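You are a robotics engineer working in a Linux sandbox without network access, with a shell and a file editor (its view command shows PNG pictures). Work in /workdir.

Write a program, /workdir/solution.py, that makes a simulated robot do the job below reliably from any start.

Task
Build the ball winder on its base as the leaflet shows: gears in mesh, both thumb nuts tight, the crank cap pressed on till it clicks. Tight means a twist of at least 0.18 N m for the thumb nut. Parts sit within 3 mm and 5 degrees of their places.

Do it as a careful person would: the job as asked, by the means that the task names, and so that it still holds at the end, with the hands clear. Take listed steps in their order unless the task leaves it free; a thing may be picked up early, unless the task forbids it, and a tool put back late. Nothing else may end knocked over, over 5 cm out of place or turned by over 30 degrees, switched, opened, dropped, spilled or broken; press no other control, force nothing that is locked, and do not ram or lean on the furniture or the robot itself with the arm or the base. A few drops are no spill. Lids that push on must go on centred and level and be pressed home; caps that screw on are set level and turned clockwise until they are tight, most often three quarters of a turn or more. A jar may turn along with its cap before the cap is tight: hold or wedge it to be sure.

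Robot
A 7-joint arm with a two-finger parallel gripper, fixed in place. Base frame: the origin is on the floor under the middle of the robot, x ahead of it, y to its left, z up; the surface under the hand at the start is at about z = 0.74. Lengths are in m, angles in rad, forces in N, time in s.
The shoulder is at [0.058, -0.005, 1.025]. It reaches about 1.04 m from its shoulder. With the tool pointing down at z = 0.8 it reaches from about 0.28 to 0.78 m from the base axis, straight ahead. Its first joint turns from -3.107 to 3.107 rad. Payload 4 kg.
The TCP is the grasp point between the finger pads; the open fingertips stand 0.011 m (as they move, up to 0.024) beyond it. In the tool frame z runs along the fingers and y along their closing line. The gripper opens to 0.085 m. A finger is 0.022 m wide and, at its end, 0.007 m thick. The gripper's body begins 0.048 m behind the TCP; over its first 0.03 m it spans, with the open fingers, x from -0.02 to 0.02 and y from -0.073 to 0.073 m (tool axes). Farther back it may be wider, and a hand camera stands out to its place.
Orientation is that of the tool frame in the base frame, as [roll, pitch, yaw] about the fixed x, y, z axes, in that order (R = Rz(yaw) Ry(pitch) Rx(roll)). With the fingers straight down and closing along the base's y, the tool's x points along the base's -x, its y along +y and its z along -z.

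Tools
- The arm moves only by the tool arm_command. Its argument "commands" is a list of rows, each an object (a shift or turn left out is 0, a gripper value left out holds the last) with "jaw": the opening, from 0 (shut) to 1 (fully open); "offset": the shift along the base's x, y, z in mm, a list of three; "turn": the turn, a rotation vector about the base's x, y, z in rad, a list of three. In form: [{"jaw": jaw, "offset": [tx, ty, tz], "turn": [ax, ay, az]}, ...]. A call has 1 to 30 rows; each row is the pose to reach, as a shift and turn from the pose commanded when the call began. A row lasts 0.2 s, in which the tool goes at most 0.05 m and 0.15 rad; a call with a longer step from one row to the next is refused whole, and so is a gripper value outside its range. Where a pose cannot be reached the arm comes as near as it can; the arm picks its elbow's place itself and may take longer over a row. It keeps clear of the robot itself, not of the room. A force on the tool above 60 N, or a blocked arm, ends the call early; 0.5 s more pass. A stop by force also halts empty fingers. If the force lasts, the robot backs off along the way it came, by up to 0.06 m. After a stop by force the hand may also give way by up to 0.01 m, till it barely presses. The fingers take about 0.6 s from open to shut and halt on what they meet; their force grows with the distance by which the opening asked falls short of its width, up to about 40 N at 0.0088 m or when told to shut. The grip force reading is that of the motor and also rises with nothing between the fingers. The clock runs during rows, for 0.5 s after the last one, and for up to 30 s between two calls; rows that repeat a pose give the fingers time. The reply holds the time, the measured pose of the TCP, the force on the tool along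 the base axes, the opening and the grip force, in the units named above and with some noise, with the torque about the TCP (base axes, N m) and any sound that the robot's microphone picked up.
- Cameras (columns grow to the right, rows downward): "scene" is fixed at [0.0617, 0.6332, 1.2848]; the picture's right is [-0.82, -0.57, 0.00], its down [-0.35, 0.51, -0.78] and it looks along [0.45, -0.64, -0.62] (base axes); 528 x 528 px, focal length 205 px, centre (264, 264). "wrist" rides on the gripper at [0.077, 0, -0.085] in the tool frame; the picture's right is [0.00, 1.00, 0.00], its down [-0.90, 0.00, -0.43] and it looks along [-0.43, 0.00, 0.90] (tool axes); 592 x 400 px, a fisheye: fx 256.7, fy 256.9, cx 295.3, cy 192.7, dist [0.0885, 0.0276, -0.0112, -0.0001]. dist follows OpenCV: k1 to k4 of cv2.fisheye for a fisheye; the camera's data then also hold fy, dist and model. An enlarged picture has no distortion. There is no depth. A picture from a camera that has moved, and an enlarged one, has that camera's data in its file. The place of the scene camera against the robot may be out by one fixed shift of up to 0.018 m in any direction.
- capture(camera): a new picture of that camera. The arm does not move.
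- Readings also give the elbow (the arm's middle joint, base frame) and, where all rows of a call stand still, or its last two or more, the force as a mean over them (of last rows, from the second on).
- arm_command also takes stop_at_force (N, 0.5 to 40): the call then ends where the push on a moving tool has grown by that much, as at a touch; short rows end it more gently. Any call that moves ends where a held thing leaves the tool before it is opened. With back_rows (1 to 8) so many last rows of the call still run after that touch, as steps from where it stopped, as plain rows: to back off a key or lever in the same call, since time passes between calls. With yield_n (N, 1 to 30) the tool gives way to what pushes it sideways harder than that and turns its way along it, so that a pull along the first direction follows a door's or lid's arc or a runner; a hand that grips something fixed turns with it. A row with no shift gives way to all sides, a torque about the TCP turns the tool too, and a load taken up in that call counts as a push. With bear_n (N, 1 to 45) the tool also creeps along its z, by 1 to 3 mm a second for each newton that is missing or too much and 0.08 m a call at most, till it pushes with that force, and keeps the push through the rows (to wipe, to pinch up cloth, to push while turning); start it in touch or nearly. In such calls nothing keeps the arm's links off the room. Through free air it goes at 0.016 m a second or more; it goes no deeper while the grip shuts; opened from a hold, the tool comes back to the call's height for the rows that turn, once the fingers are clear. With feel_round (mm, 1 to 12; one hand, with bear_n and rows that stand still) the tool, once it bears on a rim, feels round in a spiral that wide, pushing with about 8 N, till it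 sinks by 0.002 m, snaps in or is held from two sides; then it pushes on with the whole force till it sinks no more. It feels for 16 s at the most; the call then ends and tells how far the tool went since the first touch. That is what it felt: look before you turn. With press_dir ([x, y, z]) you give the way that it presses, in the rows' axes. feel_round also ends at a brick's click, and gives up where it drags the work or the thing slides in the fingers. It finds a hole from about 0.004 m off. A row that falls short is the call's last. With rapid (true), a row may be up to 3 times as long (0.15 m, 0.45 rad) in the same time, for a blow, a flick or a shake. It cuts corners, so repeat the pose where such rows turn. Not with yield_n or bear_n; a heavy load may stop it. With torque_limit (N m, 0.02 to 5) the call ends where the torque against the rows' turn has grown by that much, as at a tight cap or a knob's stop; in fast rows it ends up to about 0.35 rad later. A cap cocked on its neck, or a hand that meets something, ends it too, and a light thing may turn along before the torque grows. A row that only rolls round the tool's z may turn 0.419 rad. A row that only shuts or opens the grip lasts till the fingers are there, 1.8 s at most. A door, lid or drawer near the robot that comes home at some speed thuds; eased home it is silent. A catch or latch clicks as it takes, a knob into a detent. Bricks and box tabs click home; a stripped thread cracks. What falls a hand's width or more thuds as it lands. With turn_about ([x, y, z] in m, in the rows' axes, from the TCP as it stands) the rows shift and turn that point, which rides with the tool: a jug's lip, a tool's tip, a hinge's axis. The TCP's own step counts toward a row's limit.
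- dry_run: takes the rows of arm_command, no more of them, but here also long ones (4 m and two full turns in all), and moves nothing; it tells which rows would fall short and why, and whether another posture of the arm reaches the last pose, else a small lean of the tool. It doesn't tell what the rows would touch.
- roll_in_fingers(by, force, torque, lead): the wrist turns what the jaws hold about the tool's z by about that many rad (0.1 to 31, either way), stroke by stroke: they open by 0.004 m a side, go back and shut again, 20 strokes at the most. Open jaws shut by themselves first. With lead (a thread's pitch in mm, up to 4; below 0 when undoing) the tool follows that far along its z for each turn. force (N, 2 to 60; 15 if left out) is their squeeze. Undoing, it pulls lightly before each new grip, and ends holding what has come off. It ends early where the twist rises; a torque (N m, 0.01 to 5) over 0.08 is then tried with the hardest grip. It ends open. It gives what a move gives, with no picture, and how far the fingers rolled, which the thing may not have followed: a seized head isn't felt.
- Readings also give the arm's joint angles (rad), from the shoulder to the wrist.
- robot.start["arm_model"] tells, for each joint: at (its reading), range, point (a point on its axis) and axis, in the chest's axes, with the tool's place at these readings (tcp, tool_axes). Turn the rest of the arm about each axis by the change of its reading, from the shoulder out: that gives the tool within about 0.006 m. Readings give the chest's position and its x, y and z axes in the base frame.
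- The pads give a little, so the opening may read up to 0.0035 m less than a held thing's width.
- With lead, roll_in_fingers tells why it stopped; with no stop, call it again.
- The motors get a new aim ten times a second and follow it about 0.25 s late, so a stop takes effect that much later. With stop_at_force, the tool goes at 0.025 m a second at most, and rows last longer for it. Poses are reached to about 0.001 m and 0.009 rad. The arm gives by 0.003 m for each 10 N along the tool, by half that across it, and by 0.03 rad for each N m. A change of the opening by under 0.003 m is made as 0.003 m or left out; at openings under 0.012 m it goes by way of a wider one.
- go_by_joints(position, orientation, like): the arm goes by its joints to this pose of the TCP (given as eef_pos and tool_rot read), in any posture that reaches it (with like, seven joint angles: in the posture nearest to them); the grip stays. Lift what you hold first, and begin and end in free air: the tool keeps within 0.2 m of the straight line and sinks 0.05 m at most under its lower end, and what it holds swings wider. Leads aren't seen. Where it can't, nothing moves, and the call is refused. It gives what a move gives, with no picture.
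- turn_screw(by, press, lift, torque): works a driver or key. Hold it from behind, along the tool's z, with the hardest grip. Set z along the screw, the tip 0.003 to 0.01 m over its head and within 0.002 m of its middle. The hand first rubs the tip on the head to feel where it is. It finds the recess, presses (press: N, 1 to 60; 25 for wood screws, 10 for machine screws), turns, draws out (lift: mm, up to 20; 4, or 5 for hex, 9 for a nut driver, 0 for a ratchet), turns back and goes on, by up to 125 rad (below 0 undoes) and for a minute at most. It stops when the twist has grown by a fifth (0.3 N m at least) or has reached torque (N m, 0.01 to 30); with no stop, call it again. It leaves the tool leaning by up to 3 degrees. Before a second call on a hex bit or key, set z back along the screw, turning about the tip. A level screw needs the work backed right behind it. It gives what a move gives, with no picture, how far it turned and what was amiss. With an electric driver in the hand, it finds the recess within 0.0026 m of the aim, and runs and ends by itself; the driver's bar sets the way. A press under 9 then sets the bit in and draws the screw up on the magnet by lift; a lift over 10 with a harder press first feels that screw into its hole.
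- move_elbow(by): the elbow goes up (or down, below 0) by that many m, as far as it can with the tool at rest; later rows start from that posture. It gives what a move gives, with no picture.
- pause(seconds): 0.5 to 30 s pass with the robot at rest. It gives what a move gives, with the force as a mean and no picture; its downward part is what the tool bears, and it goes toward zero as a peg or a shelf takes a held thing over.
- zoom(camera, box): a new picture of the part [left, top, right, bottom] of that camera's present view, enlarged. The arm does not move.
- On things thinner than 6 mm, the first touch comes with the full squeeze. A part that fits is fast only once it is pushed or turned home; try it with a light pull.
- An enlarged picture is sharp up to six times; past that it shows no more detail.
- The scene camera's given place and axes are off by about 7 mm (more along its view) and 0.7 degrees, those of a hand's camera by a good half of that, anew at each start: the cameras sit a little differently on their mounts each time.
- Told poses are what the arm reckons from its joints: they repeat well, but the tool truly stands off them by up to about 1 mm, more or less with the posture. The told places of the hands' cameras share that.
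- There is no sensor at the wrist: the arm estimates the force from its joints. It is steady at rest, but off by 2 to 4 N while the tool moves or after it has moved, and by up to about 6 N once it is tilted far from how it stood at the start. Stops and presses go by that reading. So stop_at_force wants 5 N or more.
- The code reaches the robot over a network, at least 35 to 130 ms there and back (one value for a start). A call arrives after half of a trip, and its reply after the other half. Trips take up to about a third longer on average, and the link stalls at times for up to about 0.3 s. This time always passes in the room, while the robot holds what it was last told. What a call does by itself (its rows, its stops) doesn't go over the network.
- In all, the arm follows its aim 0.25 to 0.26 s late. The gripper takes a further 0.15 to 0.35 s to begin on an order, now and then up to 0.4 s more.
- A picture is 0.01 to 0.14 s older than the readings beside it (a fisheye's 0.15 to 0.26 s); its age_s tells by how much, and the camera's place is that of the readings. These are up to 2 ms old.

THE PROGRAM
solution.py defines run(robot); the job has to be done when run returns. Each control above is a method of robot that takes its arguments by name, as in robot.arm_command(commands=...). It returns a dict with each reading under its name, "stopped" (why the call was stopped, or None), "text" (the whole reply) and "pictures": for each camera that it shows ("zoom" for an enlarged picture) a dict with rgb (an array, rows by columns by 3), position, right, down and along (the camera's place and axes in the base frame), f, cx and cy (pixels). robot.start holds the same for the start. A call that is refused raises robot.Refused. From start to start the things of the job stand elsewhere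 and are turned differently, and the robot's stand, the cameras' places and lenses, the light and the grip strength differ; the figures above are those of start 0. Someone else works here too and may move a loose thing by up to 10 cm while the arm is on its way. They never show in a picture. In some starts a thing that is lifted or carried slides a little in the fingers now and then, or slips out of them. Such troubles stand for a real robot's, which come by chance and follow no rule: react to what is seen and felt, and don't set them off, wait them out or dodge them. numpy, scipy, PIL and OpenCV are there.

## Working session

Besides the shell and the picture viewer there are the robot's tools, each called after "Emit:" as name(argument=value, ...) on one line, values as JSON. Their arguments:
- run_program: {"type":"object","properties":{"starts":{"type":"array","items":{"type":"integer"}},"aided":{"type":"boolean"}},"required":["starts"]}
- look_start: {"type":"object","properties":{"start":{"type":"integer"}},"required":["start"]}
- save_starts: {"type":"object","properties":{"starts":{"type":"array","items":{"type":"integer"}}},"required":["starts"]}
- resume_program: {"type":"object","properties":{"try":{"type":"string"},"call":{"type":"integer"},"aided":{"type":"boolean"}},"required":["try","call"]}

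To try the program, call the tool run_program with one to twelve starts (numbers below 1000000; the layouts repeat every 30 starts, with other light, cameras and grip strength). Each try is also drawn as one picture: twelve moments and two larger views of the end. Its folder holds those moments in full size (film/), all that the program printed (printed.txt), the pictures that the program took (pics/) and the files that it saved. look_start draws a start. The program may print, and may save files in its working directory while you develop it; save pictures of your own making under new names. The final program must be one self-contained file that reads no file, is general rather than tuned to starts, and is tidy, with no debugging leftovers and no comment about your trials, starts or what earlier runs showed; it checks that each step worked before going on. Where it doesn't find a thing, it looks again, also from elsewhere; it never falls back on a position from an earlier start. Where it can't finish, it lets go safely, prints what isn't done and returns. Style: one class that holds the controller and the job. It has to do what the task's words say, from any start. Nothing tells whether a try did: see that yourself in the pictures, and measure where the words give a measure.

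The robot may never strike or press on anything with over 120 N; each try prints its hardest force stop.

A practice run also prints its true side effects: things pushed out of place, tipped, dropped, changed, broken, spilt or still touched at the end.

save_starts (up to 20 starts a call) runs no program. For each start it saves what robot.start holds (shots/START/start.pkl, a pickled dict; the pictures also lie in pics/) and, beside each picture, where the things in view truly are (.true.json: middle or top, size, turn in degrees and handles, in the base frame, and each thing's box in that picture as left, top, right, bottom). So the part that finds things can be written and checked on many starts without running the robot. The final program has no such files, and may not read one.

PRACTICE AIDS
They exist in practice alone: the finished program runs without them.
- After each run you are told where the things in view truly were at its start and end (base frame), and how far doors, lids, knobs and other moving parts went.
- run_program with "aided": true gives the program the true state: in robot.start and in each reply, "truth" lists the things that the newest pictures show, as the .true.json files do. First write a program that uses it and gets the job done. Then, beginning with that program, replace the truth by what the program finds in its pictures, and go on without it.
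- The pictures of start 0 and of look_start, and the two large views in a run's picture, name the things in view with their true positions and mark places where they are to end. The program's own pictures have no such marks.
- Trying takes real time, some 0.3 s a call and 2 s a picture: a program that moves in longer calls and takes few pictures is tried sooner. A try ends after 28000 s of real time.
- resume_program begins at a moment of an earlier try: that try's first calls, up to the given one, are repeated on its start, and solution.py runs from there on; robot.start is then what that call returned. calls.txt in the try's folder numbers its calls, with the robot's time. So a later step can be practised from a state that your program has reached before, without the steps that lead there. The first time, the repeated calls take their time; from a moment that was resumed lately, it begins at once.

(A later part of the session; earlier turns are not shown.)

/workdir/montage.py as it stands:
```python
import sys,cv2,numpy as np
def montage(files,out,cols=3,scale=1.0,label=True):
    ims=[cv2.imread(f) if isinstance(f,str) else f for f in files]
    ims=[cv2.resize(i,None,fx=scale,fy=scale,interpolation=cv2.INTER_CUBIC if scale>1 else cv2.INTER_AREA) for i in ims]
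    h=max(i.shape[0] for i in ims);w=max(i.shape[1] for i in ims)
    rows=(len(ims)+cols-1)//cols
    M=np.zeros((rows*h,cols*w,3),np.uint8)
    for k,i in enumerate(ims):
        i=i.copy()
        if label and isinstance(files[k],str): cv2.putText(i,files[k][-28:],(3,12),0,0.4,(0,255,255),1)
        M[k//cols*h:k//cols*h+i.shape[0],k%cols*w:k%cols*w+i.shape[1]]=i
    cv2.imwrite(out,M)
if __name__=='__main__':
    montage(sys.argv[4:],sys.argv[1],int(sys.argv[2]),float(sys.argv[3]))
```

View /tmp/m.png

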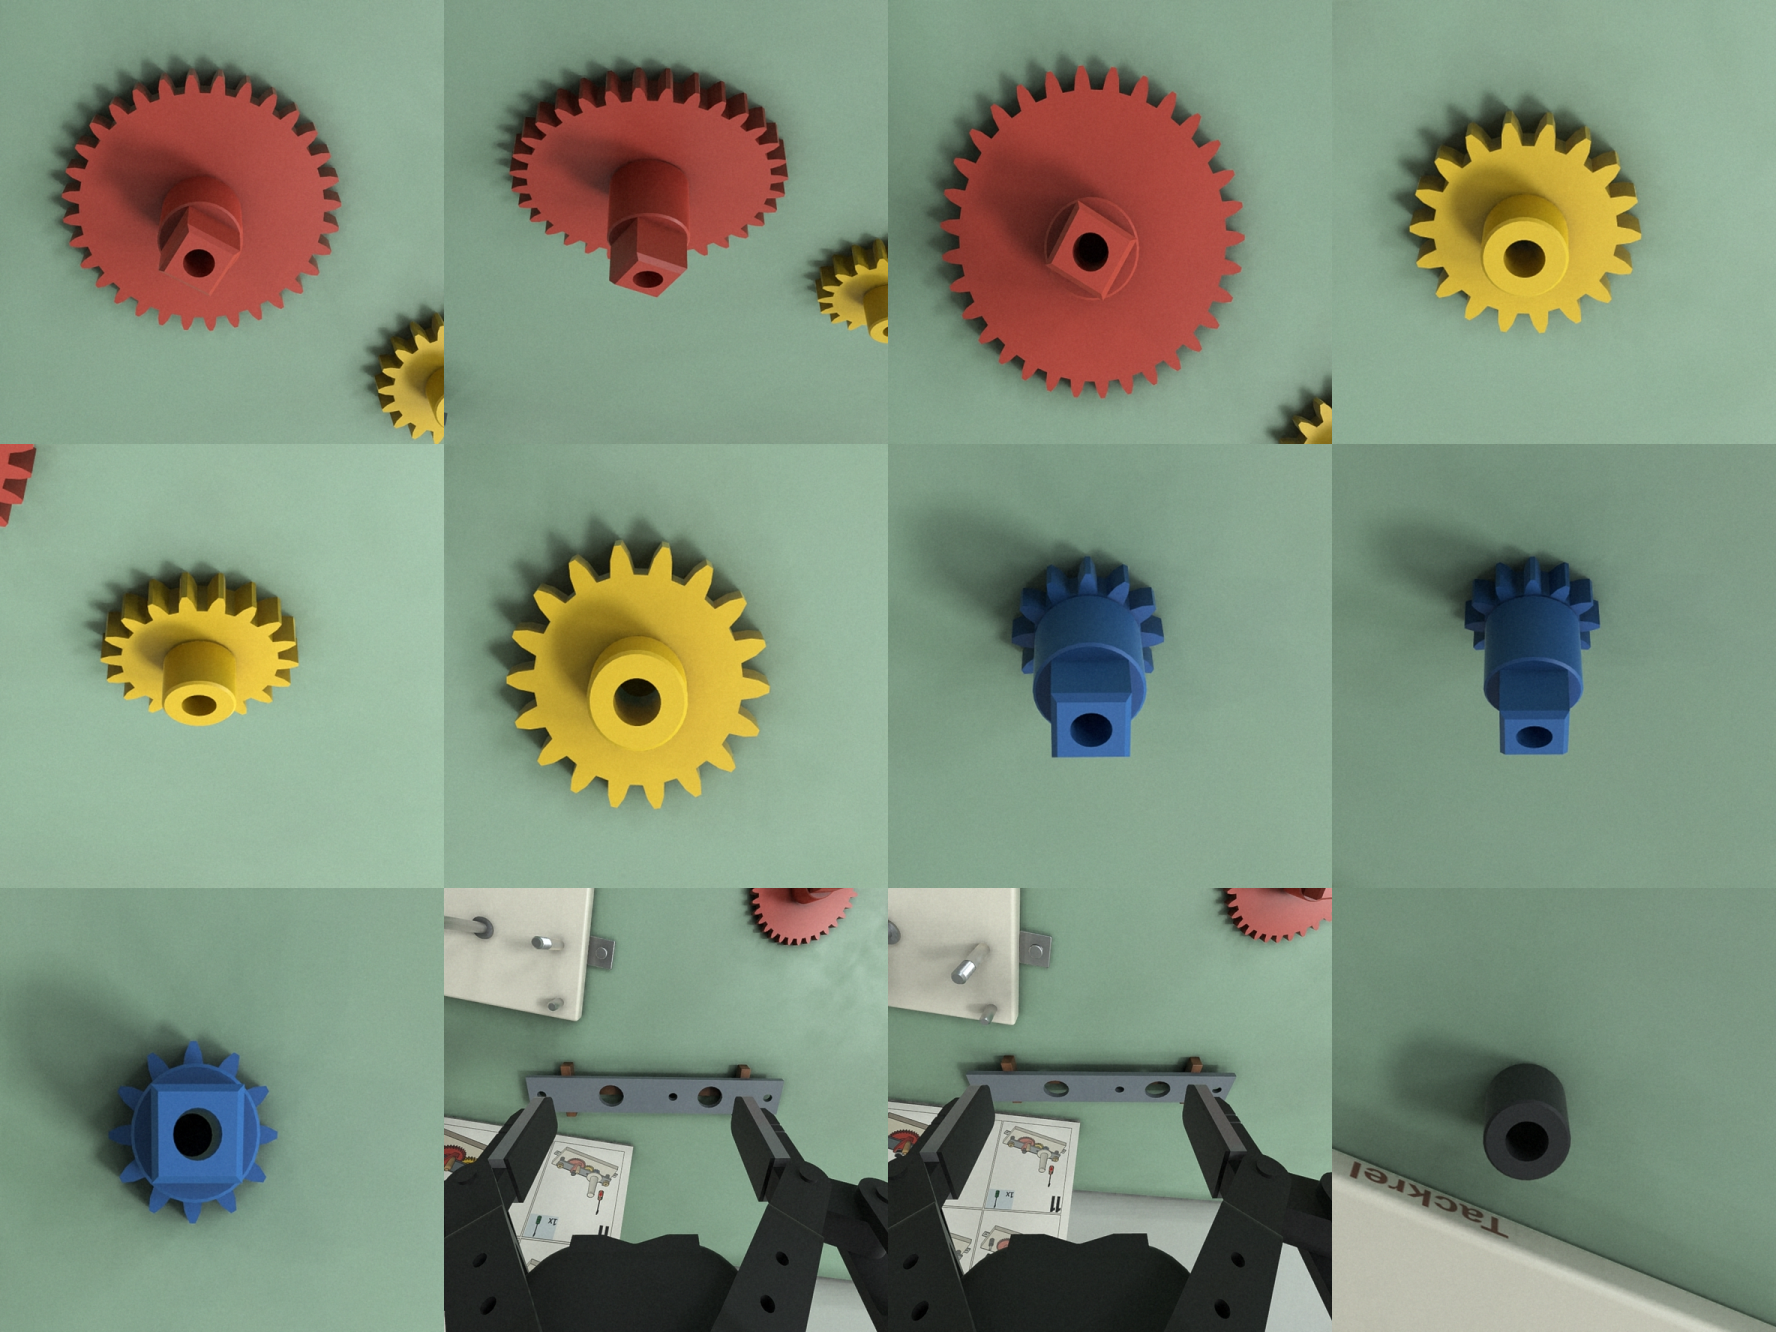

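View /tmp/m2.png

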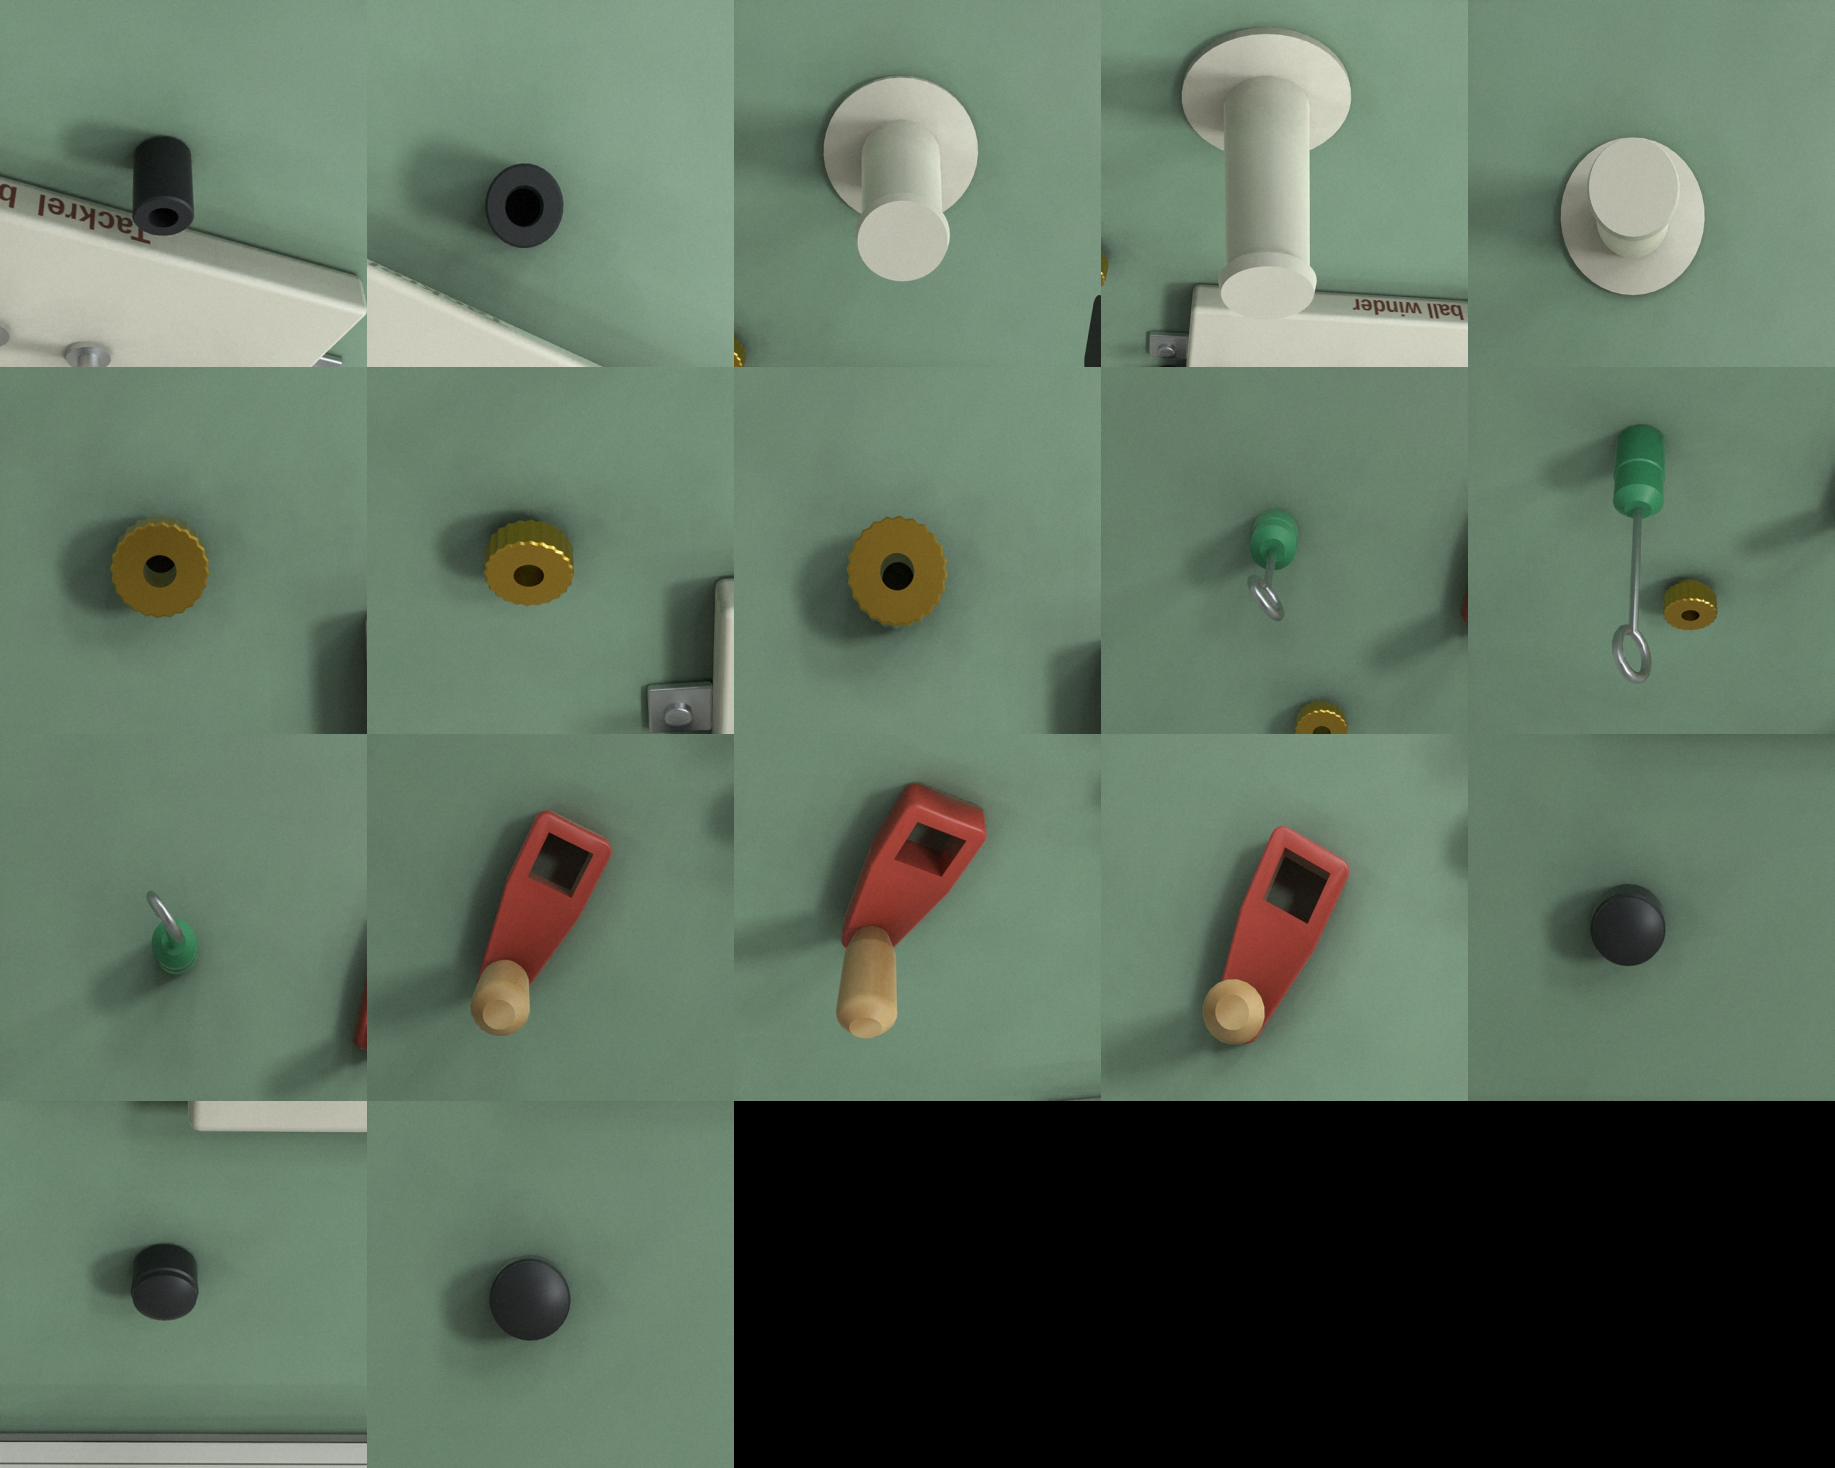

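```bash
cd /workdir; cat > lib0.py <<'E'
import numpy as np, cv2, pickle, json
from scipy.spatial.transform import Rotation as Rot
D=Rot.from_euler('xyz',[np.pi,0,np.pi])
def ori(yaw,tilt=0.0):
    return Rot.from_rotvec([0,0,yaw])*Rot.from_rotvec([0,-tilt,0])*D
class Ex:
    def __init__(s,robot):
        s.r=robot; s.last=robot.start; s.log=[]
    @property
    def p(s): return np.array(s.last['eef_pos'])
    @property
    def R(s): return Rot.from_euler('xyz',s.last['tool_rot'])
    def move(s,pt,Rt=None,jaw=None,step=0.04,hold=2,**kw):
        Rt=s.R if Rt is None else Rt
        d=np.array(pt)-s.p; rv=(Rt*s.R.inv()).as_rotvec()
        n=int(max(1,np.ceil(np.linalg.norm(d)/step),np.ceil(np.linalg.norm(rv)/0.14)))
        rows=[{'offset':list(d*1000*(k+1)/n),'turn':list(rv*(k+1)/n)} for k in range(n)]
        if jaw is not None:
            for r in rows: r['jaw']=jaw
        rows+= [rows[-1]]*hold
        r=s.r.arm_command(commands=rows[:30],**kw); s.last=r
        return r
    def brief(s,tag=''):
        r=s.last
        print(tag,r['time'],r['eef_pos'],r['tool_rot'],'F',r['wrist_force'],r.get('mean force'),'M',r['moment'],'w',r['gripper_width'],r['grip_force'],'q',r['joint angles'],r['stopped'] or '')
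    def px(s,P):
        r=s.last; R=Rot.from_euler('xyz',r['tool_rot']).as_matrix()
        t=R.T@(np.array(P)-r['eef_pos'])-[0.077,0,-0.085]
        v=np.array([t[1],t@[-0.9024,0,-0.4308],t@[-0.4308,0,0.9024]])
        return cv2.fisheye.projectPoints(v.reshape(1,1,3),np.zeros(3),np.zeros(3),np.array([[256.7,0,295.3],[0,256.9,192.7],[0,0,1]]),np.array([0.0885,0.0276,-0.0112,-0.0001]))[0].ravel()
    def zoombox(s,box,tag='',camera='wrist'):
        z=s.r.zoom(camera=camera,box=[int(b) for b in box])
        s.log.append((tag,z['pictures']['zoom'],{k:v for k,v in s.last.items() if k!='pictures'})); return z
    def zoomat(s,P,half,tag=''):
        uv=s.px(P); uv=np.clip(uv,half,[592-half,400-half])
        return s.zoombox([uv[0]-half,uv[1]-half,uv[0]+half,uv[1]+half],tag)
    def cap(s,tag='',camera='wrist'):
        z=s.r.capture(camera=camera); s.log.append((tag,z['pictures'][camera],{k:v for k,v in s.last.items() if k!='pictures'})); return z
    def scenezoom(s,P,half,tag=''):
        c=s.r.start['pictures']['scene']; d=np.array(P)-c['position']
        u=c['cx']+c['f']*(d@c['right'])/(d@c['along']); v=c['cy']+c['f']*(d@c['down'])/(d@c['along'])
        return s.zoombox([u-half,v-half,u+half,v+half],tag,'scene')
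    def save(s): pickle.dump(s.log,open('log.pkl','wb'))
E
cat lib0.py - > solution.py <<'E'
def run(robot):
    e=Ex(robot)
    c=np.array([0.59,0.15,0.77])
    for k,yaw in enumerate((0,-np.pi/2,-np.pi,-1.5*np.pi+0.05)):
        R=ori(yaw)
        e.move([0.59,0.15,0.90],R); e.brief('a'); e.move([0.59,0.15,0.90],R); e.brief('b')
        e.zoomat(c,150,'base')
        e.zoomat([0.59,0.10,0.78],50,'pin')
        e.zoomat([0.59,0.26,0.78],60,'stud')
    e.move([0.59,0.15,0.90],ori(-np.pi))
    R=ori(-np.pi/2)
    e.move([0.59,0.15,0.84],R); e.move([0.59,0.15,0.84],R); e.brief('low'); e.zoomat(c,150,'base')
    e.move([0.59,0.15,1.0],R); e.move([0.59,0.15,1.0],R); e.brief('hi'); e.zoomat(c,100,'base')
    e.move([0.48,0.15,0.86],ori(0,0.3)); e.brief('tilt'); e.zoomat(c,140,'base')
    e.move([0.40,0.45,0.95],ori(0.9)); e.brief('scene'); e.scenezoom(e.p+[0,0,0.06],70,'hand')
    e.zoombox([100,160,492,400],'fingers')
    e.move(e.p,ori(0.9-np.pi/2),jaw=0.3); e.brief('scene'); e.scenezoom(e.p+[0,0,0.06],70,'hand')
    e.zoombox([215,190,375,350],'fingers')
    p=e.p
    for d in ([0.0003,0,0],[0.0006,0,0],[0.0006,0.0003,0],[0,0,0],[0,0,0]):
        e.move(p+d,ori(0.9-np.pi/2),hold=1); e.brief('fine')
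    print(robot.dry_run(commands=[{'offset':[400,100,-150]}])['text'])
    print(robot.dry_run(commands=[{'offset':[100,0,-150]}]))
    e.save()
E
python3 - <<'E'
import pickle,numpy as np
from scipy.spatial.transform import Rotation as Rot
for s in range(0,40,5):
    d=pickle.load(open(f'/workdir/shots/{s}/start.pkl','rb')); w=d['pictures']['wrist']
    R=Rot.from_euler('xyz',d['tool_rot']).as_matrix()
    print(s,np.round(R.T@(w['position']-d['eef_pos']),4),np.round(R.T@w['along'],4),np.round(R.T@w['right'],4),w['f'],w['cx'],w['cy'],w['dist'])
E
```

```text
0 [ 0.0772 -0.0003 -0.0834] [-0.4308  0.0012  0.9024] [ 7.e-04  1.e+00 -1.e-03] 256.7 295.3 192.7 [ 0.0885  0.0276 -0.0112 -0.0001]
5 [ 0.0767 -0.0005 -0.0839] [-4.298e-01  1.000e-04  9.030e-01] [6.e-04 1.e+00 2.e-04] 256.7 295.3 192.7 [ 0.0885  0.0276 -0.0112 -0.0001]
10 [ 0.0771 -0.0005 -0.0833] [-0.4304  0.0014  0.9027] [ 9.0e-04  1.0e+00 -1.1e-03] 256.7 295.3 192.7 [ 0.0885  0.0276 -0.0112 -0.0001]
15 [ 0.0772 -0.0002 -0.0832] [-0.4306 -0.0013  0.9025] [1.0e-04 1.0e+00 1.4e-03] 256.7 295.3 192.7 [ 0.0885  0.0276 -0.0112 -0.0001]
20 [ 0.0773 -0.0001 -0.0836] [-0.4294 -0.0024  0.9032] [-8.0e-04  1.0e+00  2.3e-03] 256.7 295.3 192.7 [ 0.0885  0.0276 -0.0112 -0.0001]
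25 [ 0.0764  0.0006 -0.0838] [-4.297e-01 -9.000e-04  9.030e-01] [0.0011 1.     0.0015] 256.7 295.3 192.7 [ 0.0885  0.0276 -0.0112 -0.0001]
30 [ 0.0765  0.0001 -0.0839] [-0.4295  0.0013  0.903 ] [ 1.7e-03  1.0e+00 -8.0e-04] 256.7 295.3 192.7 [ 0.0885  0.0276 -0.0112 -0.0001]
35 [ 0.0773 -0.0004 -0.0837] [-4.296e-01  7.000e-04  9.031e-01] [-4.e-04  1.e+00 -9.e-04] 256.7 295.3 192.7 [ 0.0885  0.0276 -0.0112 -0.0001]
```

Emit:
run_program(starts=[0,30])

```text
start 0: the program ran to its end; ended at 42 s after 42 calls; force stops 0; side effects: none; picture: runs/007_start0/film.png
truly, at the start (base frame, m): large gear middle [0.504, 0.449, 0.76], turned -165.0 degrees; middle gear middle [0.489, 0.553, 0.75], turned 160.0 degrees; small gear middle [0.359, 0.232, 0.76], turned 38.0 degrees; bridge plate middle [0.708, 0.37, 0.754], turned -79.0 degrees; spacer middle [0.619, 0.005, 0.752], turned 91.0 degrees; spacer middle [0.495, 0.194, 0.752], turned 163.0 degrees; crank middle [0.645, -0.093, 0.764], turned -35.0 degrees; winding cone middle [0.388, 0.038, 0.784], turned 52.0 degrees; yarn guide middle [0.598, -0.187, 0.791], turned -72.0 degrees; thumb nut middle [0.697, -0.198, 0.747], turned 111.0 degrees; thumb nut middle [0.503, -0.04, 0.747], turned 179.0 degrees; crank cap middle [0.708, 0.01, 0.748], turned 44.0 degrees; leaflet middle [0.884, 0.15, 0.873], turned -90.0 degrees
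truly, at the end (base frame, m): large gear middle [0.504, 0.449, 0.76], turned -165.0 degrees; middle gear middle [0.489, 0.553, 0.75], turned 160.0 degrees; small gear middle [0.359, 0.232, 0.76], turned 38.0 degrees; bridge plate middle [0.708, 0.37, 0.754], turned -79.0 degrees; spacer middle [0.495, 0.194, 0.752], turned 163.0 degrees; crank middle [0.645, -0.093, 0.764], turned -35.0 degrees; winding cone middle [0.388, 0.038, 0.784], turned 52.0 degrees; yarn guide middle [0.598, -0.187, 0.791], turned -72.0 degrees; thumb nut middle [0.697, -0.198, 0.747], turned 111.0 degrees; plate rest middle [0.708, 0.37, 0.746], turned -79.0 degrees
0] F [0.1, 1.1, -0.8] [0.1, 1.14, -0.86] M [-0.16, 0.0, 0.04] w 0.0851 0.1 q [0.267, 0.695, -0.016, 1.333, 0.017, 1.115, -0.286] 
a 15.8 [0.5895, 0.1505, 0.9003] [-3.131, -0.004, -1.52] F [1.1, 1.1, 1.4] [0.99, 1.12, 0.97] M [-0.12, 0.04, 0.06] w 0.0851 0.0 q [0.483, 0.7, 0.368, 1.36, -0.257, 1.121, -1.604] 
b 16.9 [0.5905, 0.1497, 0.9006] [3.138, 0.005, -1.527] F [0.1, 0.4, -1.3] [0.03, 0.35, -1.22] M [-0.07, -0.11, 0.13] w 0.0851 0.0 q [0.471, 0.709, 0.365, 1.339, -0.264, 1.143, -1.602] 
low 24.7 [0.5899, 0.1508, 0.8401] [-3.138, 0.005, 1.576] F [1.7, 0.5, 1.9] [1.58, 0.54, 2.02] M [0.04, 0.18, 0.17] w 0.0851 0.1 q [0.059, 0.813, -0.4, 1.389, 0.344, 1.014, 1.047] 
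hi 27.7 [0.5897, 0.1499, 0.9996] [3.142, 0.002, 1.573] F [0.5, 0.0, -0.2] [0.26, 0.05, -0.18] M [0.16, 0.04, 0.03] w 0.0851 0.1 q [0.052, 0.654, -0.443, 1.138, 0.271, 1.403, 1.114] 
tilt 31.1 [0.4803, 0.1501, 0.86] [3.14, 0.3, -3.14] F [1.2, 1.2, 1.4] [1.47, 1.23, 0.89] M [-0.12, 0.2, 0.09] w 0.0851 0.1 q [-0.051, 0.52, -0.649, 2.059, 0.923, 0.567, 1.878] 
scene 33.9 [0.3992, 0.4501, 0.9498] [-3.141, -0.002, -2.244] F [1.1, 0.4, 0.4] [0.88, 0.95, 0.47] M [-0.07, 0.12, 0.22] w 0.0851 0.0 q [0.492, 0.874, -0.986, 1.169, 0.7, 1.433, 2.66] 
scene 37.4 [0.3991, 0.4498, 0.9503] [3.141, 0.002, 2.473] F [0.9, 1.0, -0.3] [1.03, 0.74, -0.52] M [-0.14, 0.13, -0.07] w 0.0255 0.0 q [0.62, 0.761, -0.627, 1.18, 0.431, 1.33, 1.26] 
fine 38.4 [0.4002, 0.4502, 0.9502] [3.141, 0.002, 2.473] F [-0.9, 0.5, -0.2] None M [-0.09, -0.14, -0.1] w 0.0255 0.1 q [0.621, 0.763, -0.627, 1.175, 0.431, 1.333, 1.262] 
fine 39.4 [0.3993, 0.4496, 0.9501] [-3.14, 0.002, 2.464] F [-0.4, 1.0, -1.0] None M [-0.09, -0.09, -0.04] w 0.0255 0.0 q [0.621, 0.759, -0.625, 1.18, 0.429, 1.33, 1.253] 
fine 40.3 [0.4002, 0.4502, 0.9502] [3.14, -0.007, 2.473] F [0.4, 0.4, -1.2] None M [-0.06, 0.03, -0.06] w 0.0255 0.0 q [0.613, 0.761, -0.63, 1.178, 0.426, 1.326, 1.267] 
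fine 41.2 [0.3993, 0.4496, 0.9502] [3.142, 0.002, 2.475] F [1.1, 0.7, -0.3] None M [-0.12, 0.15, -0.03] w 0.0255 0.0 q [0.62, 0.761, -0.627, 1.18, 0.431, 1.33, 1.262] 
fine 42.2 [0.399, 0.4495, 0.9511] [3.141, 0.002, 2.464] F [0.6, -0.9, -1.0] None M [0.09, 0.0, -0.06] w 0.0255 0.0 q [0.621, 0.757, -0.625, 1.18, 0.429, 1.332, 1.253] 
would fall short: row 1 (row 1: joint 4 at its end (1 is at the shoulder); short by 0.24 m and 0.0 rad; no clear posture reaches the last pose from here)
{'stopped': None, 'text': 'every row is in reach', 'every row is in reach': '', 'pictures': {}}

start 30: the program ran to its end; ended at 45 s after 42 calls; force stops 0; side effects: none; picture: runs/007_start30/film.png
truly, at the start (base frame, m): large gear middle [0.504, 0.448, 0.76], turned -165.0 degrees; middle gear middle [0.489, 0.553, 0.75], turned 160.0 degrees; small gear middle [0.359, 0.232, 0.76], turned 38.0 degrees; bridge plate middle [0.708, 0.37, 0.754], turned -79.0 degrees; spacer middle [0.495, 0.194, 0.752], turned 163.0 degrees; crank middle [0.645, -0.093, 0.764], turned -35.0 degrees; winding cone middle [0.388, 0.037, 0.784], turned 52.0 degrees; yarn guide middle [0.598, -0.187, 0.791], turned -72.0 degrees; thumb nut middle [0.503, -0.04, 0.747], turned 179.0 degrees
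truly, at the end (base frame, m): large gear middle [0.504, 0.448, 0.76], turned -165.0 degrees; middle gear middle [0.489, 0.553, 0.75], turned 160.0 degrees; small gear middle [0.359, 0.232, 0.76], turned 38.0 degrees; bridge plate middle [0.708, 0.37, 0.754], turned -79.0 degrees; spacer middle [0.495, 0.194, 0.752], turned 163.0 degrees; crank middle [0.645, -0.093, 0.764], turned -35.0 degrees; winding cone middle [0.388, 0.037, 0.784], turned 52.0 degrees; yarn guide middle [0.598, -0.187, 0.791], turned -72.0 degrees; thumb nut middle [0.697, -0.199, 0.747], turned 111.0 degrees; plate rest middle [0.708, 0.37, 0.746], turned -79.0 degrees
.138, -0.004, 0.0] F [1.5, 0.0, -0.1] [1.33, -0.11, -0.03] M [-0.02, 0.16, -0.07] w 0.0853 0.0 q [0.717, 0.803, 0.848, 1.361, -0.602, 1.241, 0.168] 
a 17.5 [0.59, 0.1501, 0.9] [-3.14, 0.002, -1.518] F [0.6, 0.2, 0.0] [0.71, 0.26, 0.13] M [-0.07, -0.02, -0.02] w 0.0853 0.0 q [0.831, 0.93, 1.173, 1.365, -0.853, 1.388, -1.187] 
b 18.7 [0.5901, 0.1501, 0.9001] [-3.14, 0.002, -1.518] F [0.7, 0.2, 0.0] [0.64, 0.21, 0.06] M [-0.08, -0.01, -0.02] w 0.0853 0.1 q [0.831, 0.93, 1.173, 1.365, -0.853, 1.386, -1.185] 
low 26.7 [0.5898, 0.1501, 0.8395] [-3.138, -0.002, 1.569] F [2.0, 0.4, 1.9] [2.03, 0.44, 1.91] M [-0.07, 0.28, -0.05] w 0.0853 0.1 q [0.513, 0.792, 0.433, 1.417, -0.363, 1.012, 1.569] 
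hi 30.0 [0.5898, 0.1501, 0.9998] [3.138, 0.005, 1.578] F [0.8, -0.2, 0.5] [0.81, -0.2, 0.48] M [0.07, 0.09, 0.0] w 0.0853 0.0 q [0.52, 0.632, 0.473, 1.166, -0.272, 1.401, 1.496] 
tilt 33.4 [0.4799, 0.1504, 0.8597] [3.138, 0.298, 3.138] F [3.8, -0.5, 2.3] [3.65, -0.63, 1.99] M [0.09, 0.64, 0.13] w 0.0853 0.2 q [0.548, 0.426, 0.162, 2.08, 0.136, 0.367, 2.609] 
scene 36.3 [0.3999, 0.4495, 0.9503] [-3.136, 0.001, -2.243] F [1.6, 0.4, 0.8] [1.34, 0.46, 1.3] M [0.0, 0.25, 0.02] w 0.0853 0.2 q [0.785, 0.696, -0.272, 1.19, 0.187, 1.279, 2.99] 
scene 39.9 [0.4003, 0.4496, 0.9499] [3.138, -0.003, 2.471] F [1.5, 0.7, 0.7] [1.45, 0.77, 0.78] M [-0.14, 0.29, 0.02] w 0.026 0.0 q [0.962, 0.674, 0.08, 1.203, -0.056, 1.264, 1.59] 
fine 41.0 [0.4003, 0.4497, 0.95] [-3.14, 0.003, 2.471] F [1.9, 0.4, 1.2] None M [-0.03, 0.24, 0.01] w 0.026 0.0 q [0.967, 0.677, 0.084, 1.194, -0.051, 1.274, 1.585] 
fine 42.0 [0.4014, 0.4499, 0.9496] [-3.14, 0.003, 2.471] F [2.0, 0.1, 1.0] None M [-0.07, 0.22, -0.03] w 0.026 0.1 q [0.965, 0.679, 0.084, 1.19, -0.051, 1.276, 1.587] 
fine 43.0 [0.401, 0.4497, 0.9502] [3.138, -0.004, 2.471] F [2.1, 0.3, 0.9] None M [-0.1, 0.32, 0.05] w 0.026 0.1 q [0.96, 0.674, 0.08, 1.201, -0.056, 1.265, 1.59] 
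fine 44.0 [0.4002, 0.4494, 0.95] [-3.14, 0.003, 2.471] F [1.5, 0.3, 1.2] None M [-0.06, 0.23, -0.02] w 0.026 0.2 q [0.965, 0.677, 0.082, 1.196, -0.049, 1.274, 1.585] 
fine 45.0 [0.4, 0.4493, 0.9499] [3.138, -0.004, 2.471] F [2.3, 0.4, 1.1] None M [-0.03, 0.36, 0.03] w 0.026 0.0 q [0.96, 0.672, 0.079, 1.203, -0.054, 1.264, 1.588] 
would fall short: row 1 (row 1: joint 4 at its end (1 is at the shoulder); short by 0.242 m and 0.0 rad; no clear posture reaches the last pose from here)
{'stopped': None, 'text': 'every row is in reach', 'every row is in reach': '', 'pictures': {}}
```

```bash
ls /workdir/runs
```

```text
002_start0
004_start0
005_start0
006_start0
007_start0
007_start30
```

```bash
cd /workdir; python3 - <<'E'
import cv2,glob,pickle,numpy as np
from scipy.spatial.transform import Rotation as Rot
from montage import montage
for run in ('007_start0','007_start30'):
  L=pickle.load(open(f'runs/{run}/log.pkl','rb'))
  for t,w,d in L:
    if t in('hand','pin','stud'): continue
    R=Rot.from_euler('xyz',d['tool_rot']).as_matrix()
    print(t,np.round(R.T@(w['position']-d['eef_pos']),4),np.round(R.T@w['along'],4),np.round(R.T@w['right'],4),w['f'],w['cx'],w['cy'])
L=pickle.load(open(f'runs/007_start0/log.pkl','rb'))
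ims=[cv2.cvtColor(p['rgb'],cv2.COLOR_RGB2BGR) for t,p,r in L]
montage([ims[i] for i in (3,4,5,12,15,16,17,18)],'/tmp/m.png',4,0.8)
E
```

```text
base [ 0.0774 -0.0002 -0.0834] [-0.4306  0.0013  0.9026] [ 7.e-04  1.e+00 -1.e-03] 408.6 298.9 356.6
base [ 0.0769 -0.0004 -0.0833] [-4.296e-01 -1.000e-04  9.030e-01] [-1.e-04  1.e+00  0.e+00] 408.6 296.4 356.6
base [ 0.0762  0.0002 -0.0833] [-0.4296 -0.001   0.903 ] [-6.e-04  1.e+00  8.e-04] 408.6 298.9 356.6
base [ 0.0769  0.0005 -0.0832] [-4.306e-01 -4.000e-04  9.026e-01] [-3.e-04  1.e+00  3.e-04] 408.6 296.4 356.6
base [ 0.0768 -0.0003 -0.0832] [-4.292e-01  4.000e-04  9.033e-01] [ 4.e-04  1.e+00 -2.e-04] 421.9 296.6 285.8
base [ 0.0764 -0.0006 -0.0834] [-0.4298  0.0011  0.903 ] [-0.0012  1.     -0.0018] 667.5 296.8 460.4
base [ 0.0776 -0.0001 -0.0832] [-4.310e-01 -6.000e-04  9.024e-01] [-9.e-04  1.e+00  3.e-04] 432.1 299.1 174.3
fingers [ 0.0771  0.0004 -0.083 ] [-4.310e-01  3.000e-04  9.023e-01] [-1.5e-03  1.0e+00 -9.0e-04] 273.7 294.3 159.5
fingers [ 0.0769 -0.0006 -0.0833] [-4.301e-01  1.000e-04  9.029e-01] [9.0000e-04 1.0001e+00 3.0000e-04] 842.8 296.9 9.6
base [ 0.0766  0.0001 -0.0837] [-4.296e-01  5.000e-04  9.030e-01] [ 4.e-04  1.e+00 -4.e-04] 408.6 298.9 356.6
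base [ 0.0772  0.0003 -0.0835] [-4.293e-01 -3.000e-04  9.032e-01] [2.e-04 1.e+00 4.e-04] 408.6 296.4 356.6
base [ 0.077  -0.0005 -0.0837] [-4.317e-01 -3.000e-04  9.021e-01] [1.e-04 1.e+00 6.e-04] 408.6 298.9 356.6
base [ 0.0765 -0.0002 -0.0839] [-4.310e-01  4.000e-04  9.024e-01] [1.2000e-03 1.0001e+00 2.0000e-04] 408.6 296.4 356.6
base [ 0.0772  0.0002 -0.0839] [-4.284e-01  4.000e-04  9.036e-01] [ 6.e-04  1.e+00 -2.e-04] 421.9 296.6 285.8
base [ 0.0771 -0.     -0.0834] [-4.287e-01 -3.000e-04  9.035e-01] [5.e-04 1.e+00 6.e-04] 666.5 299.9 463.3
base [ 0.0769  0.0005 -0.0835] [-4.307e-01  5.000e-04  9.025e-01] [ 1.e-04  1.e+00 -5.e-04] 431.3 299.1 172.1
fingers [ 0.0766 -0.0001 -0.0834] [-0.431   0.0013  0.9023] [ 1.000e-03  9.999e-01 -9.000e-04] 273.7 294.3 159.5
fingers [ 0.0769  0.0002 -0.0835] [-0.4295  0.001   0.903 ] [ 9.e-04  1.e+00 -7.e-04] 842.8 296.9 9.6
```

View /tmp/m.png

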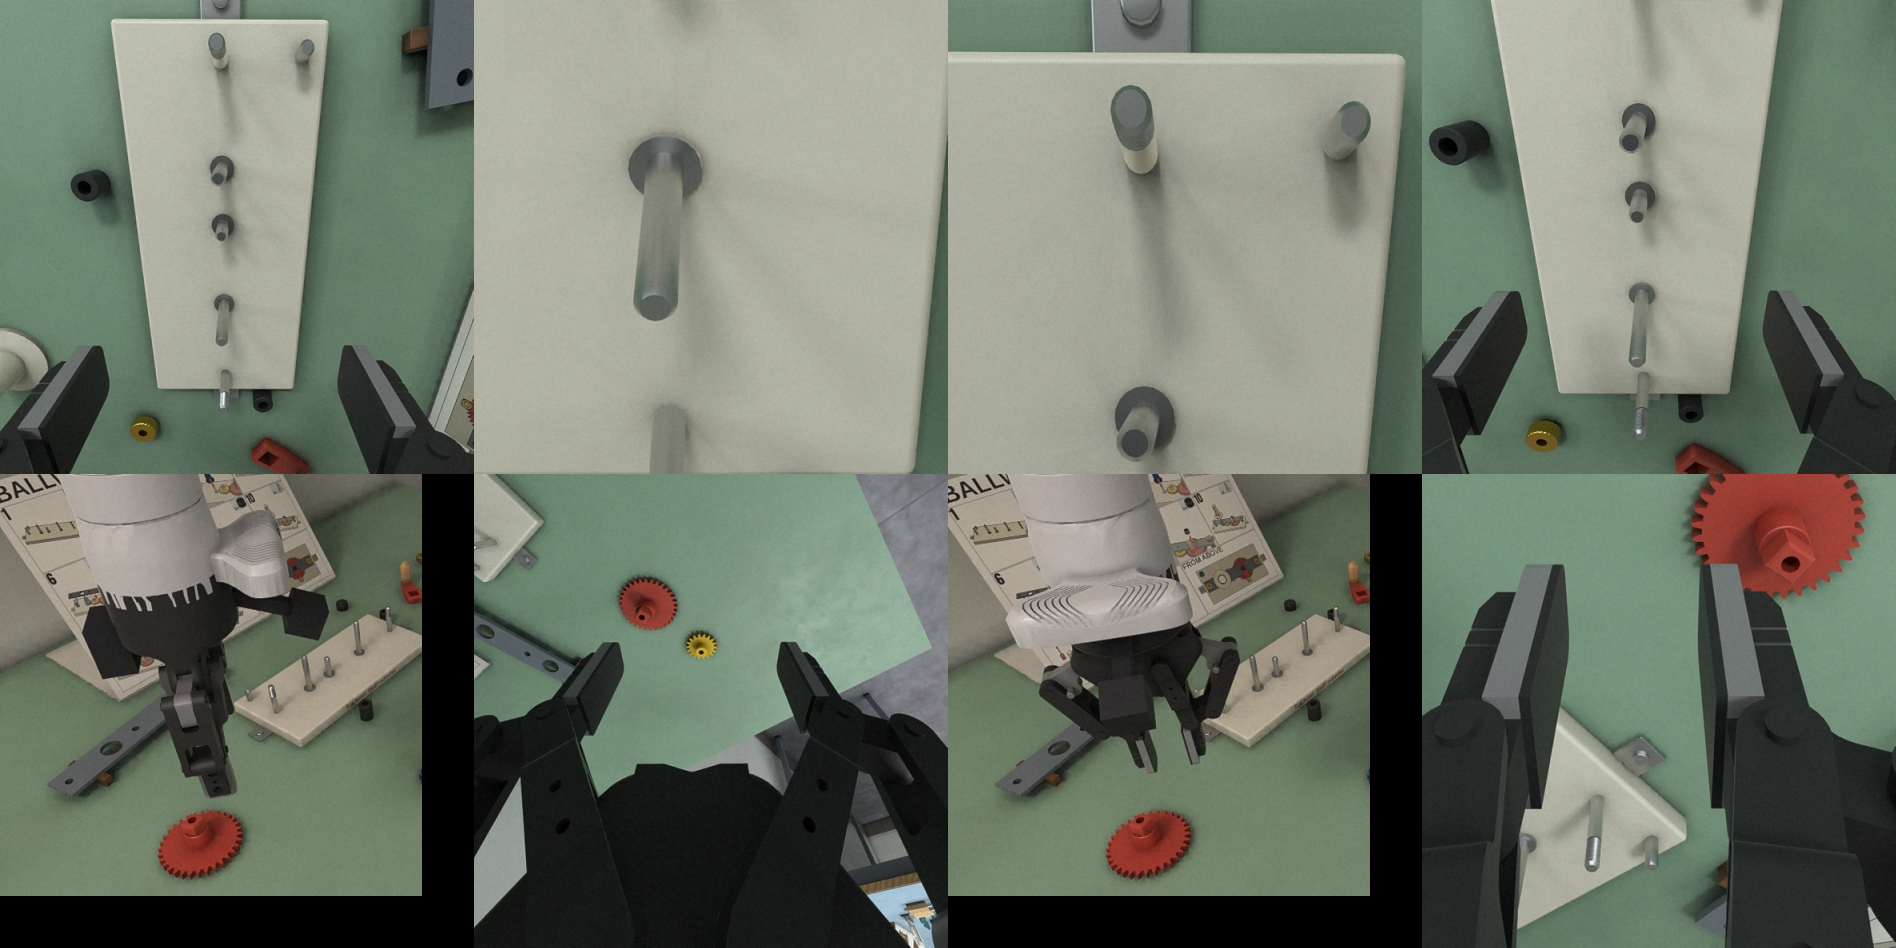

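```bash
cd /workdir; cat > vis.py <<'E'
import numpy as np, cv2, pickle
from types import SimpleNamespace as NS
from scipy.spatial.transform import Rotation as Rot
MM=1e-3
def rot(v): return Rot.from_rotvec(v).as_matrix()
def rot_z(a): return rot([0,0,a])
_s,_c=0.4301,np.sqrt(1-0.4301**2)
CAM_R=np.array([[0,-_c,-_s],[1,0,0],[0,-_s,_c]]); CAM_P=np.array([0.0769,0,-0.0835])
def make_view(pic,reading=None,src='cam'):
    R=np.column_stack([pic['right'],pic['down'],pic['along']]); u,_,vt=np.linalg.svd(R); R=u@vt
    tR=R@CAM_R.T; tp=pic['position']-tR@CAM_P
    if src=='eef':
        tR=Rot.from_euler('xyz',reading['tool_rot']).as_matrix(); tp=np.array(reading['eef_pos'])
    rgb=pic['rgb'].astype(np.float32)
    v=NS(rgb=pic['rgb'],tone=cv2.GaussianBlur(np.log(rgb+25),(0,0),0.9),tool_R=tR,tool_p=tp,f=np.array([pic['f'],pic.get('fy',pic['f'])]),c=np.array([pic['cx'],pic['cy']]),dist=pic.get('dist'))
    return mounted(v,np.zeros(6))
def mounted(v,m):
    v.R=v.tool_R@rot(m[3:])@CAM_R; v.p=v.tool_p+v.tool_R@(CAM_P+m[:3]); return v
def project(v,P):
    q=(P-v.p)@v.R
    if v.dist is None: return q[...,:2]/np.maximum(q[...,2:],1e-4)*v.f+v.c
    r=np.hypot(q[...,0],q[...,1])+1e-12; t=np.arctan2(r,q[...,2]); t2=t*t; k=v.dist
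    return q[...,:2]*(t*(1+t2*(k[0]+t2*(k[1]+t2*(k[2]+t2*k[3]))))/r)[...,None]*v.f+v.c
def ring(r,z,x=0,y=0,n=None):
    a=np.linspace(0,2*np.pi,n or int(np.clip(r*6,24,90)),endpoint=False); c,s=np.cos(a),np.sin(a)
    return np.column_stack([x+r*c,y+r*s,z+0*a,-s,c,0*a])
def line(a,b,n=None,trim=0.06):
    a,b=np.array(a,float),np.array(b,float); L=np.linalg.norm(b-a)
    t=np.linspace(trim,1-trim,n or int(np.clip(L/1.5,3,60)))[:,None]
    return np.hstack([a+t*(b-a),np.tile((b-a)/L,(len(t),1))])
def flanks(eye,r0,z0,r1,z1,x=0,y=0,n=8):
    d=eye[:2]-[x,y]; D=np.hypot(*d); k=(r1-r0)/(z1-z0)
    w=np.arccos(np.clip((r0+k*(eye[2]-z0))/max(D,1e-6),-1,1)); a=np.arctan2(d[1],d[0])
    return np.vstack([line([x+r0*np.cos(b),y+r0*np.sin(b),z0],[x+r1*np.cos(b),y+r1*np.sin(b),z1],n) for b in(a-w,a+w)])
def outline(pts,z,n=None,trim=0.08):
    return np.vstack([line([*a,z],[*b,z],n,trim) for a,b in zip(pts,np.roll(pts,-1,0))])
def rect(hx,hy,x=0,y=0): return np.array([[x+hx,y+hy],[x-hx,y+hy],[x-hx,y-hy],[x+hx,y-hy]])
def inside(solids,Q,margin):
    hit=np.zeros(Q.shape[:-1],bool)
    for kind,x,y,z0,z1,a,b in solids:
        dx,dy,z=Q[...,0]-x,Q[...,1]-y,Q[...,2]
        if kind=='round': w=np.hypot(dx,dy)<a+(b-a)*np.clip((z-z0)/(z1-z0),0,1)+margin
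        else: w=(abs(dx)<a+margin)&(abs(dy)<b+margin)
        hit|=w&(z>z0-margin)&(z<z1+margin)
    return hit
STEPS=np.concatenate([np.arange(0.7,12,0.7),np.arange(12,130,2.0)])
def hidden(solids,P,eye,margin=-0.2):
    d=eye-P; d/=np.linalg.norm(d,axis=1,keepdims=True)
    return inside(solids,P[:,None]+d[:,None]*STEPS[:,None],margin).any(1)
def slopes(v,uv,n,reach):
    s=np.arange(-reach-1,reach+1.01,0.5); t=np.column_stack([-n[:,1],n[:,0]]); prof=0
    for k in(-1.5,0,1.5):
        g=(uv+k*t)[:,None]+n[:,None]*s[:,None]
        prof=prof+cv2.remap(v.tone,g.astype(np.float32),None,cv2.INTER_LINEAR,borderMode=cv2.BORDER_REPLICATE)/3
    return s[2:-2],np.linalg.norm(prof[:,4:]-prof[:,:-4],axis=2)/2
def find_edges(v,uv,n,reach,floor=0.012):
    s,g=slopes(v,uv,n,reach)
    peak=np.zeros_like(g,bool); peak[:,1:-1]=(g[:,1:-1]>=g[:,:-2])&(g[:,1:-1]>g[:,2:])&(g[:,1:-1]>floor)
    score=np.where(peak,np.sqrt(g)*np.exp(-0.5*(s/(0.7*reach))**2),0)
    i=np.clip(score.argmax(1),1,len(s)-2); k=np.arange(len(i)); a,b,c=g[k,i-1],g[k,i],g[k,i+1]
    off=s[i]+0.5*np.clip(0.5*(a-c)/np.minimum(a-2*b+c,-1e-9),-1,1)
    return off,np.where(score.max(1)>0,np.minimum(b/0.05,1),0)
def normals(v,P,T):
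    uv=project(v,P); t=project(v,P+T*1e-4)-uv; t/=np.linalg.norm(t,axis=1,keepdims=True)+1e-12
    return uv,np.column_stack([t[:,1],-t[:,0]])
def in_frame(v,uv,m=4):
    h,w=v.rgb.shape[:2]; return (uv[:,0]>m)&(uv[:,1]>m)&(uv[:,0]<w-m)&(uv[:,1]<h-m)
def tip_z(w): return 11+np.sqrt(57.5**2-(w/2-5.7)**2)-44
def hand_solids(w):
    t=tip_z(w); h=w/2; out=[('box',0,0,-140,-48,21,45),('round',0,0,-140,-70,38,38)]
    for s in(-1,1):
        out+=[('box',0,s*(h+4),t-38,t,11,4),('box',0,s*(h+9),t-38,t-8,8,5),('box',0,s*(h+16),t-60,t-30,19,16),('box',0,s*(h/2+25),-70,t-55,20,h/2+12)]
    return out

# ---- development fit: model(x,view) -> (R,p,edges_mm,solids)
def dev_fit(views,model,x0,sig,reaches=(12,8,5,3,2,2),fingers=True,show=None):
    x=np.array(x0,float); sig=np.array(sig,float); free=np.flatnonzero(sig>0)
    for reach in reaches:
        obs=[]
        for v in views:
            R,p,E,S=model(x,v); P=E[:,:3]@R.T*MM+p
            uv,n=normals(v,P,E[:,3:]@R.T)
            ok=in_frame(v,uv)&~hidden(S,E[:,:3],(v.p-p)@R/MM)
            if fingers: ok&=~hidden(hand_solids(v.width),(P-v.tool_p)@v.tool_R/MM,(v.p-v.tool_p)@v.tool_R/MM,2.5)
            i=np.flatnonzero(ok)
            if len(i)==0: obs.append((i,uv[i],n[i],np.zeros(0))); continue
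            off,w=find_edges(v,uv[i],n[i],reach)
            obs.append((i,uv[i]+n[i]*off[:,None],n[i],w))
        def res(x):
            out=[]
            for v,(i,t,n,w) in zip(views,obs):
                R,p,E,S=model(x,v); out.append(((project(v,E[i,:3]@R.T*MM+p)-t)*n).sum(1))
            return np.concatenate(out)
        W=np.concatenate([o[3] for o in obs]); r0=res(x); J=[]
        for k in free:
            y=x.copy(); h=min(sig[k]*0.01,1e-3); y[k]+=h; J.append((res(y)-r0)/h*sig[k])
        J=np.array(J).T; d=np.zeros(len(free)); pr=(x-x0)[free]/sig[free]
        for it in range(8):
            r=r0+J@d; w=W/(1+(r/(0.2*reach))**2)**2
            H=J.T@(J*w[:,None])+np.eye(len(free)); d=-np.linalg.solve(H,J.T@(w*r0)+pr)
        x[free]+=d*sig[free]
    r=res(x); sd=np.zeros(len(x)); sd[free]=np.sqrt(np.diag(np.linalg.inv(H)))*sig[free]
    ims=[];k=0;st=[]
    for v,(i,t,n,w) in zip(views,obs):
        R,p,E,S=model(x,v); uv=project(v,E[i,:3]@R.T*MM+p); rr=r[k:k+len(i)]; k+=len(i)
        good=(abs(rr)<1)&(w>0); st.append((len(i),round(good.mean(),2) if len(i) else 0,round(float(np.sqrt(np.mean(rr[good]**2))),2) if good.any() else 0))
        im=cv2.resize(cv2.cvtColor(v.rgb,cv2.COLOR_RGB2BGR),None,fx=1.5,fy=1.5,interpolation=cv2.INTER_CUBIC)
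        for q,g in zip(uv,good): cv2.circle(im,tuple(int(a) for a in ((q+0.5)*1.5-0.5)*16),14,(0,255,255) if g else (255,0,255),-1,cv2.LINE_AA,4)
        ims.append(im)
    return x,sd,st,ims
def load(run,tags=None,src='cam'):
    out=[]
    for t,pic,r in pickle.load(open(f'runs/{run}/log.pkl','rb')):
        if tags and not any(t.startswith(g) for g in tags): continue
        v=make_view(pic,r,src); v.tag=t; v.width=r['gripper_width']*1000; v.reading=r; v.k=len(out); out.append(v)
    return out
E
cat > m_base.py <<'E'
from vis import *
from montage import montage
import sys
np.set_printoptions(precision=3,suppress=True,linewidth=200)
V=load('007_start0',['base'])
# rectify
ims=[]
for v in V[:4]:
    X,Y=np.meshgrid(np.arange(0.5,0.68,0.0004),np.arange(0,0.3,0.0004),indexing='ij')
    uv=project(v,np.dstack([X,Y,0*X+0.756]))
    ims.append(cv2.remap(v.rgb[...,::-1].copy(),uv.astype(np.float32),None,cv2.INTER_LINEAR))
montage(ims,'/tmp/m.png',2)
E
python3 m_base.py
```

```text
(no output)
```

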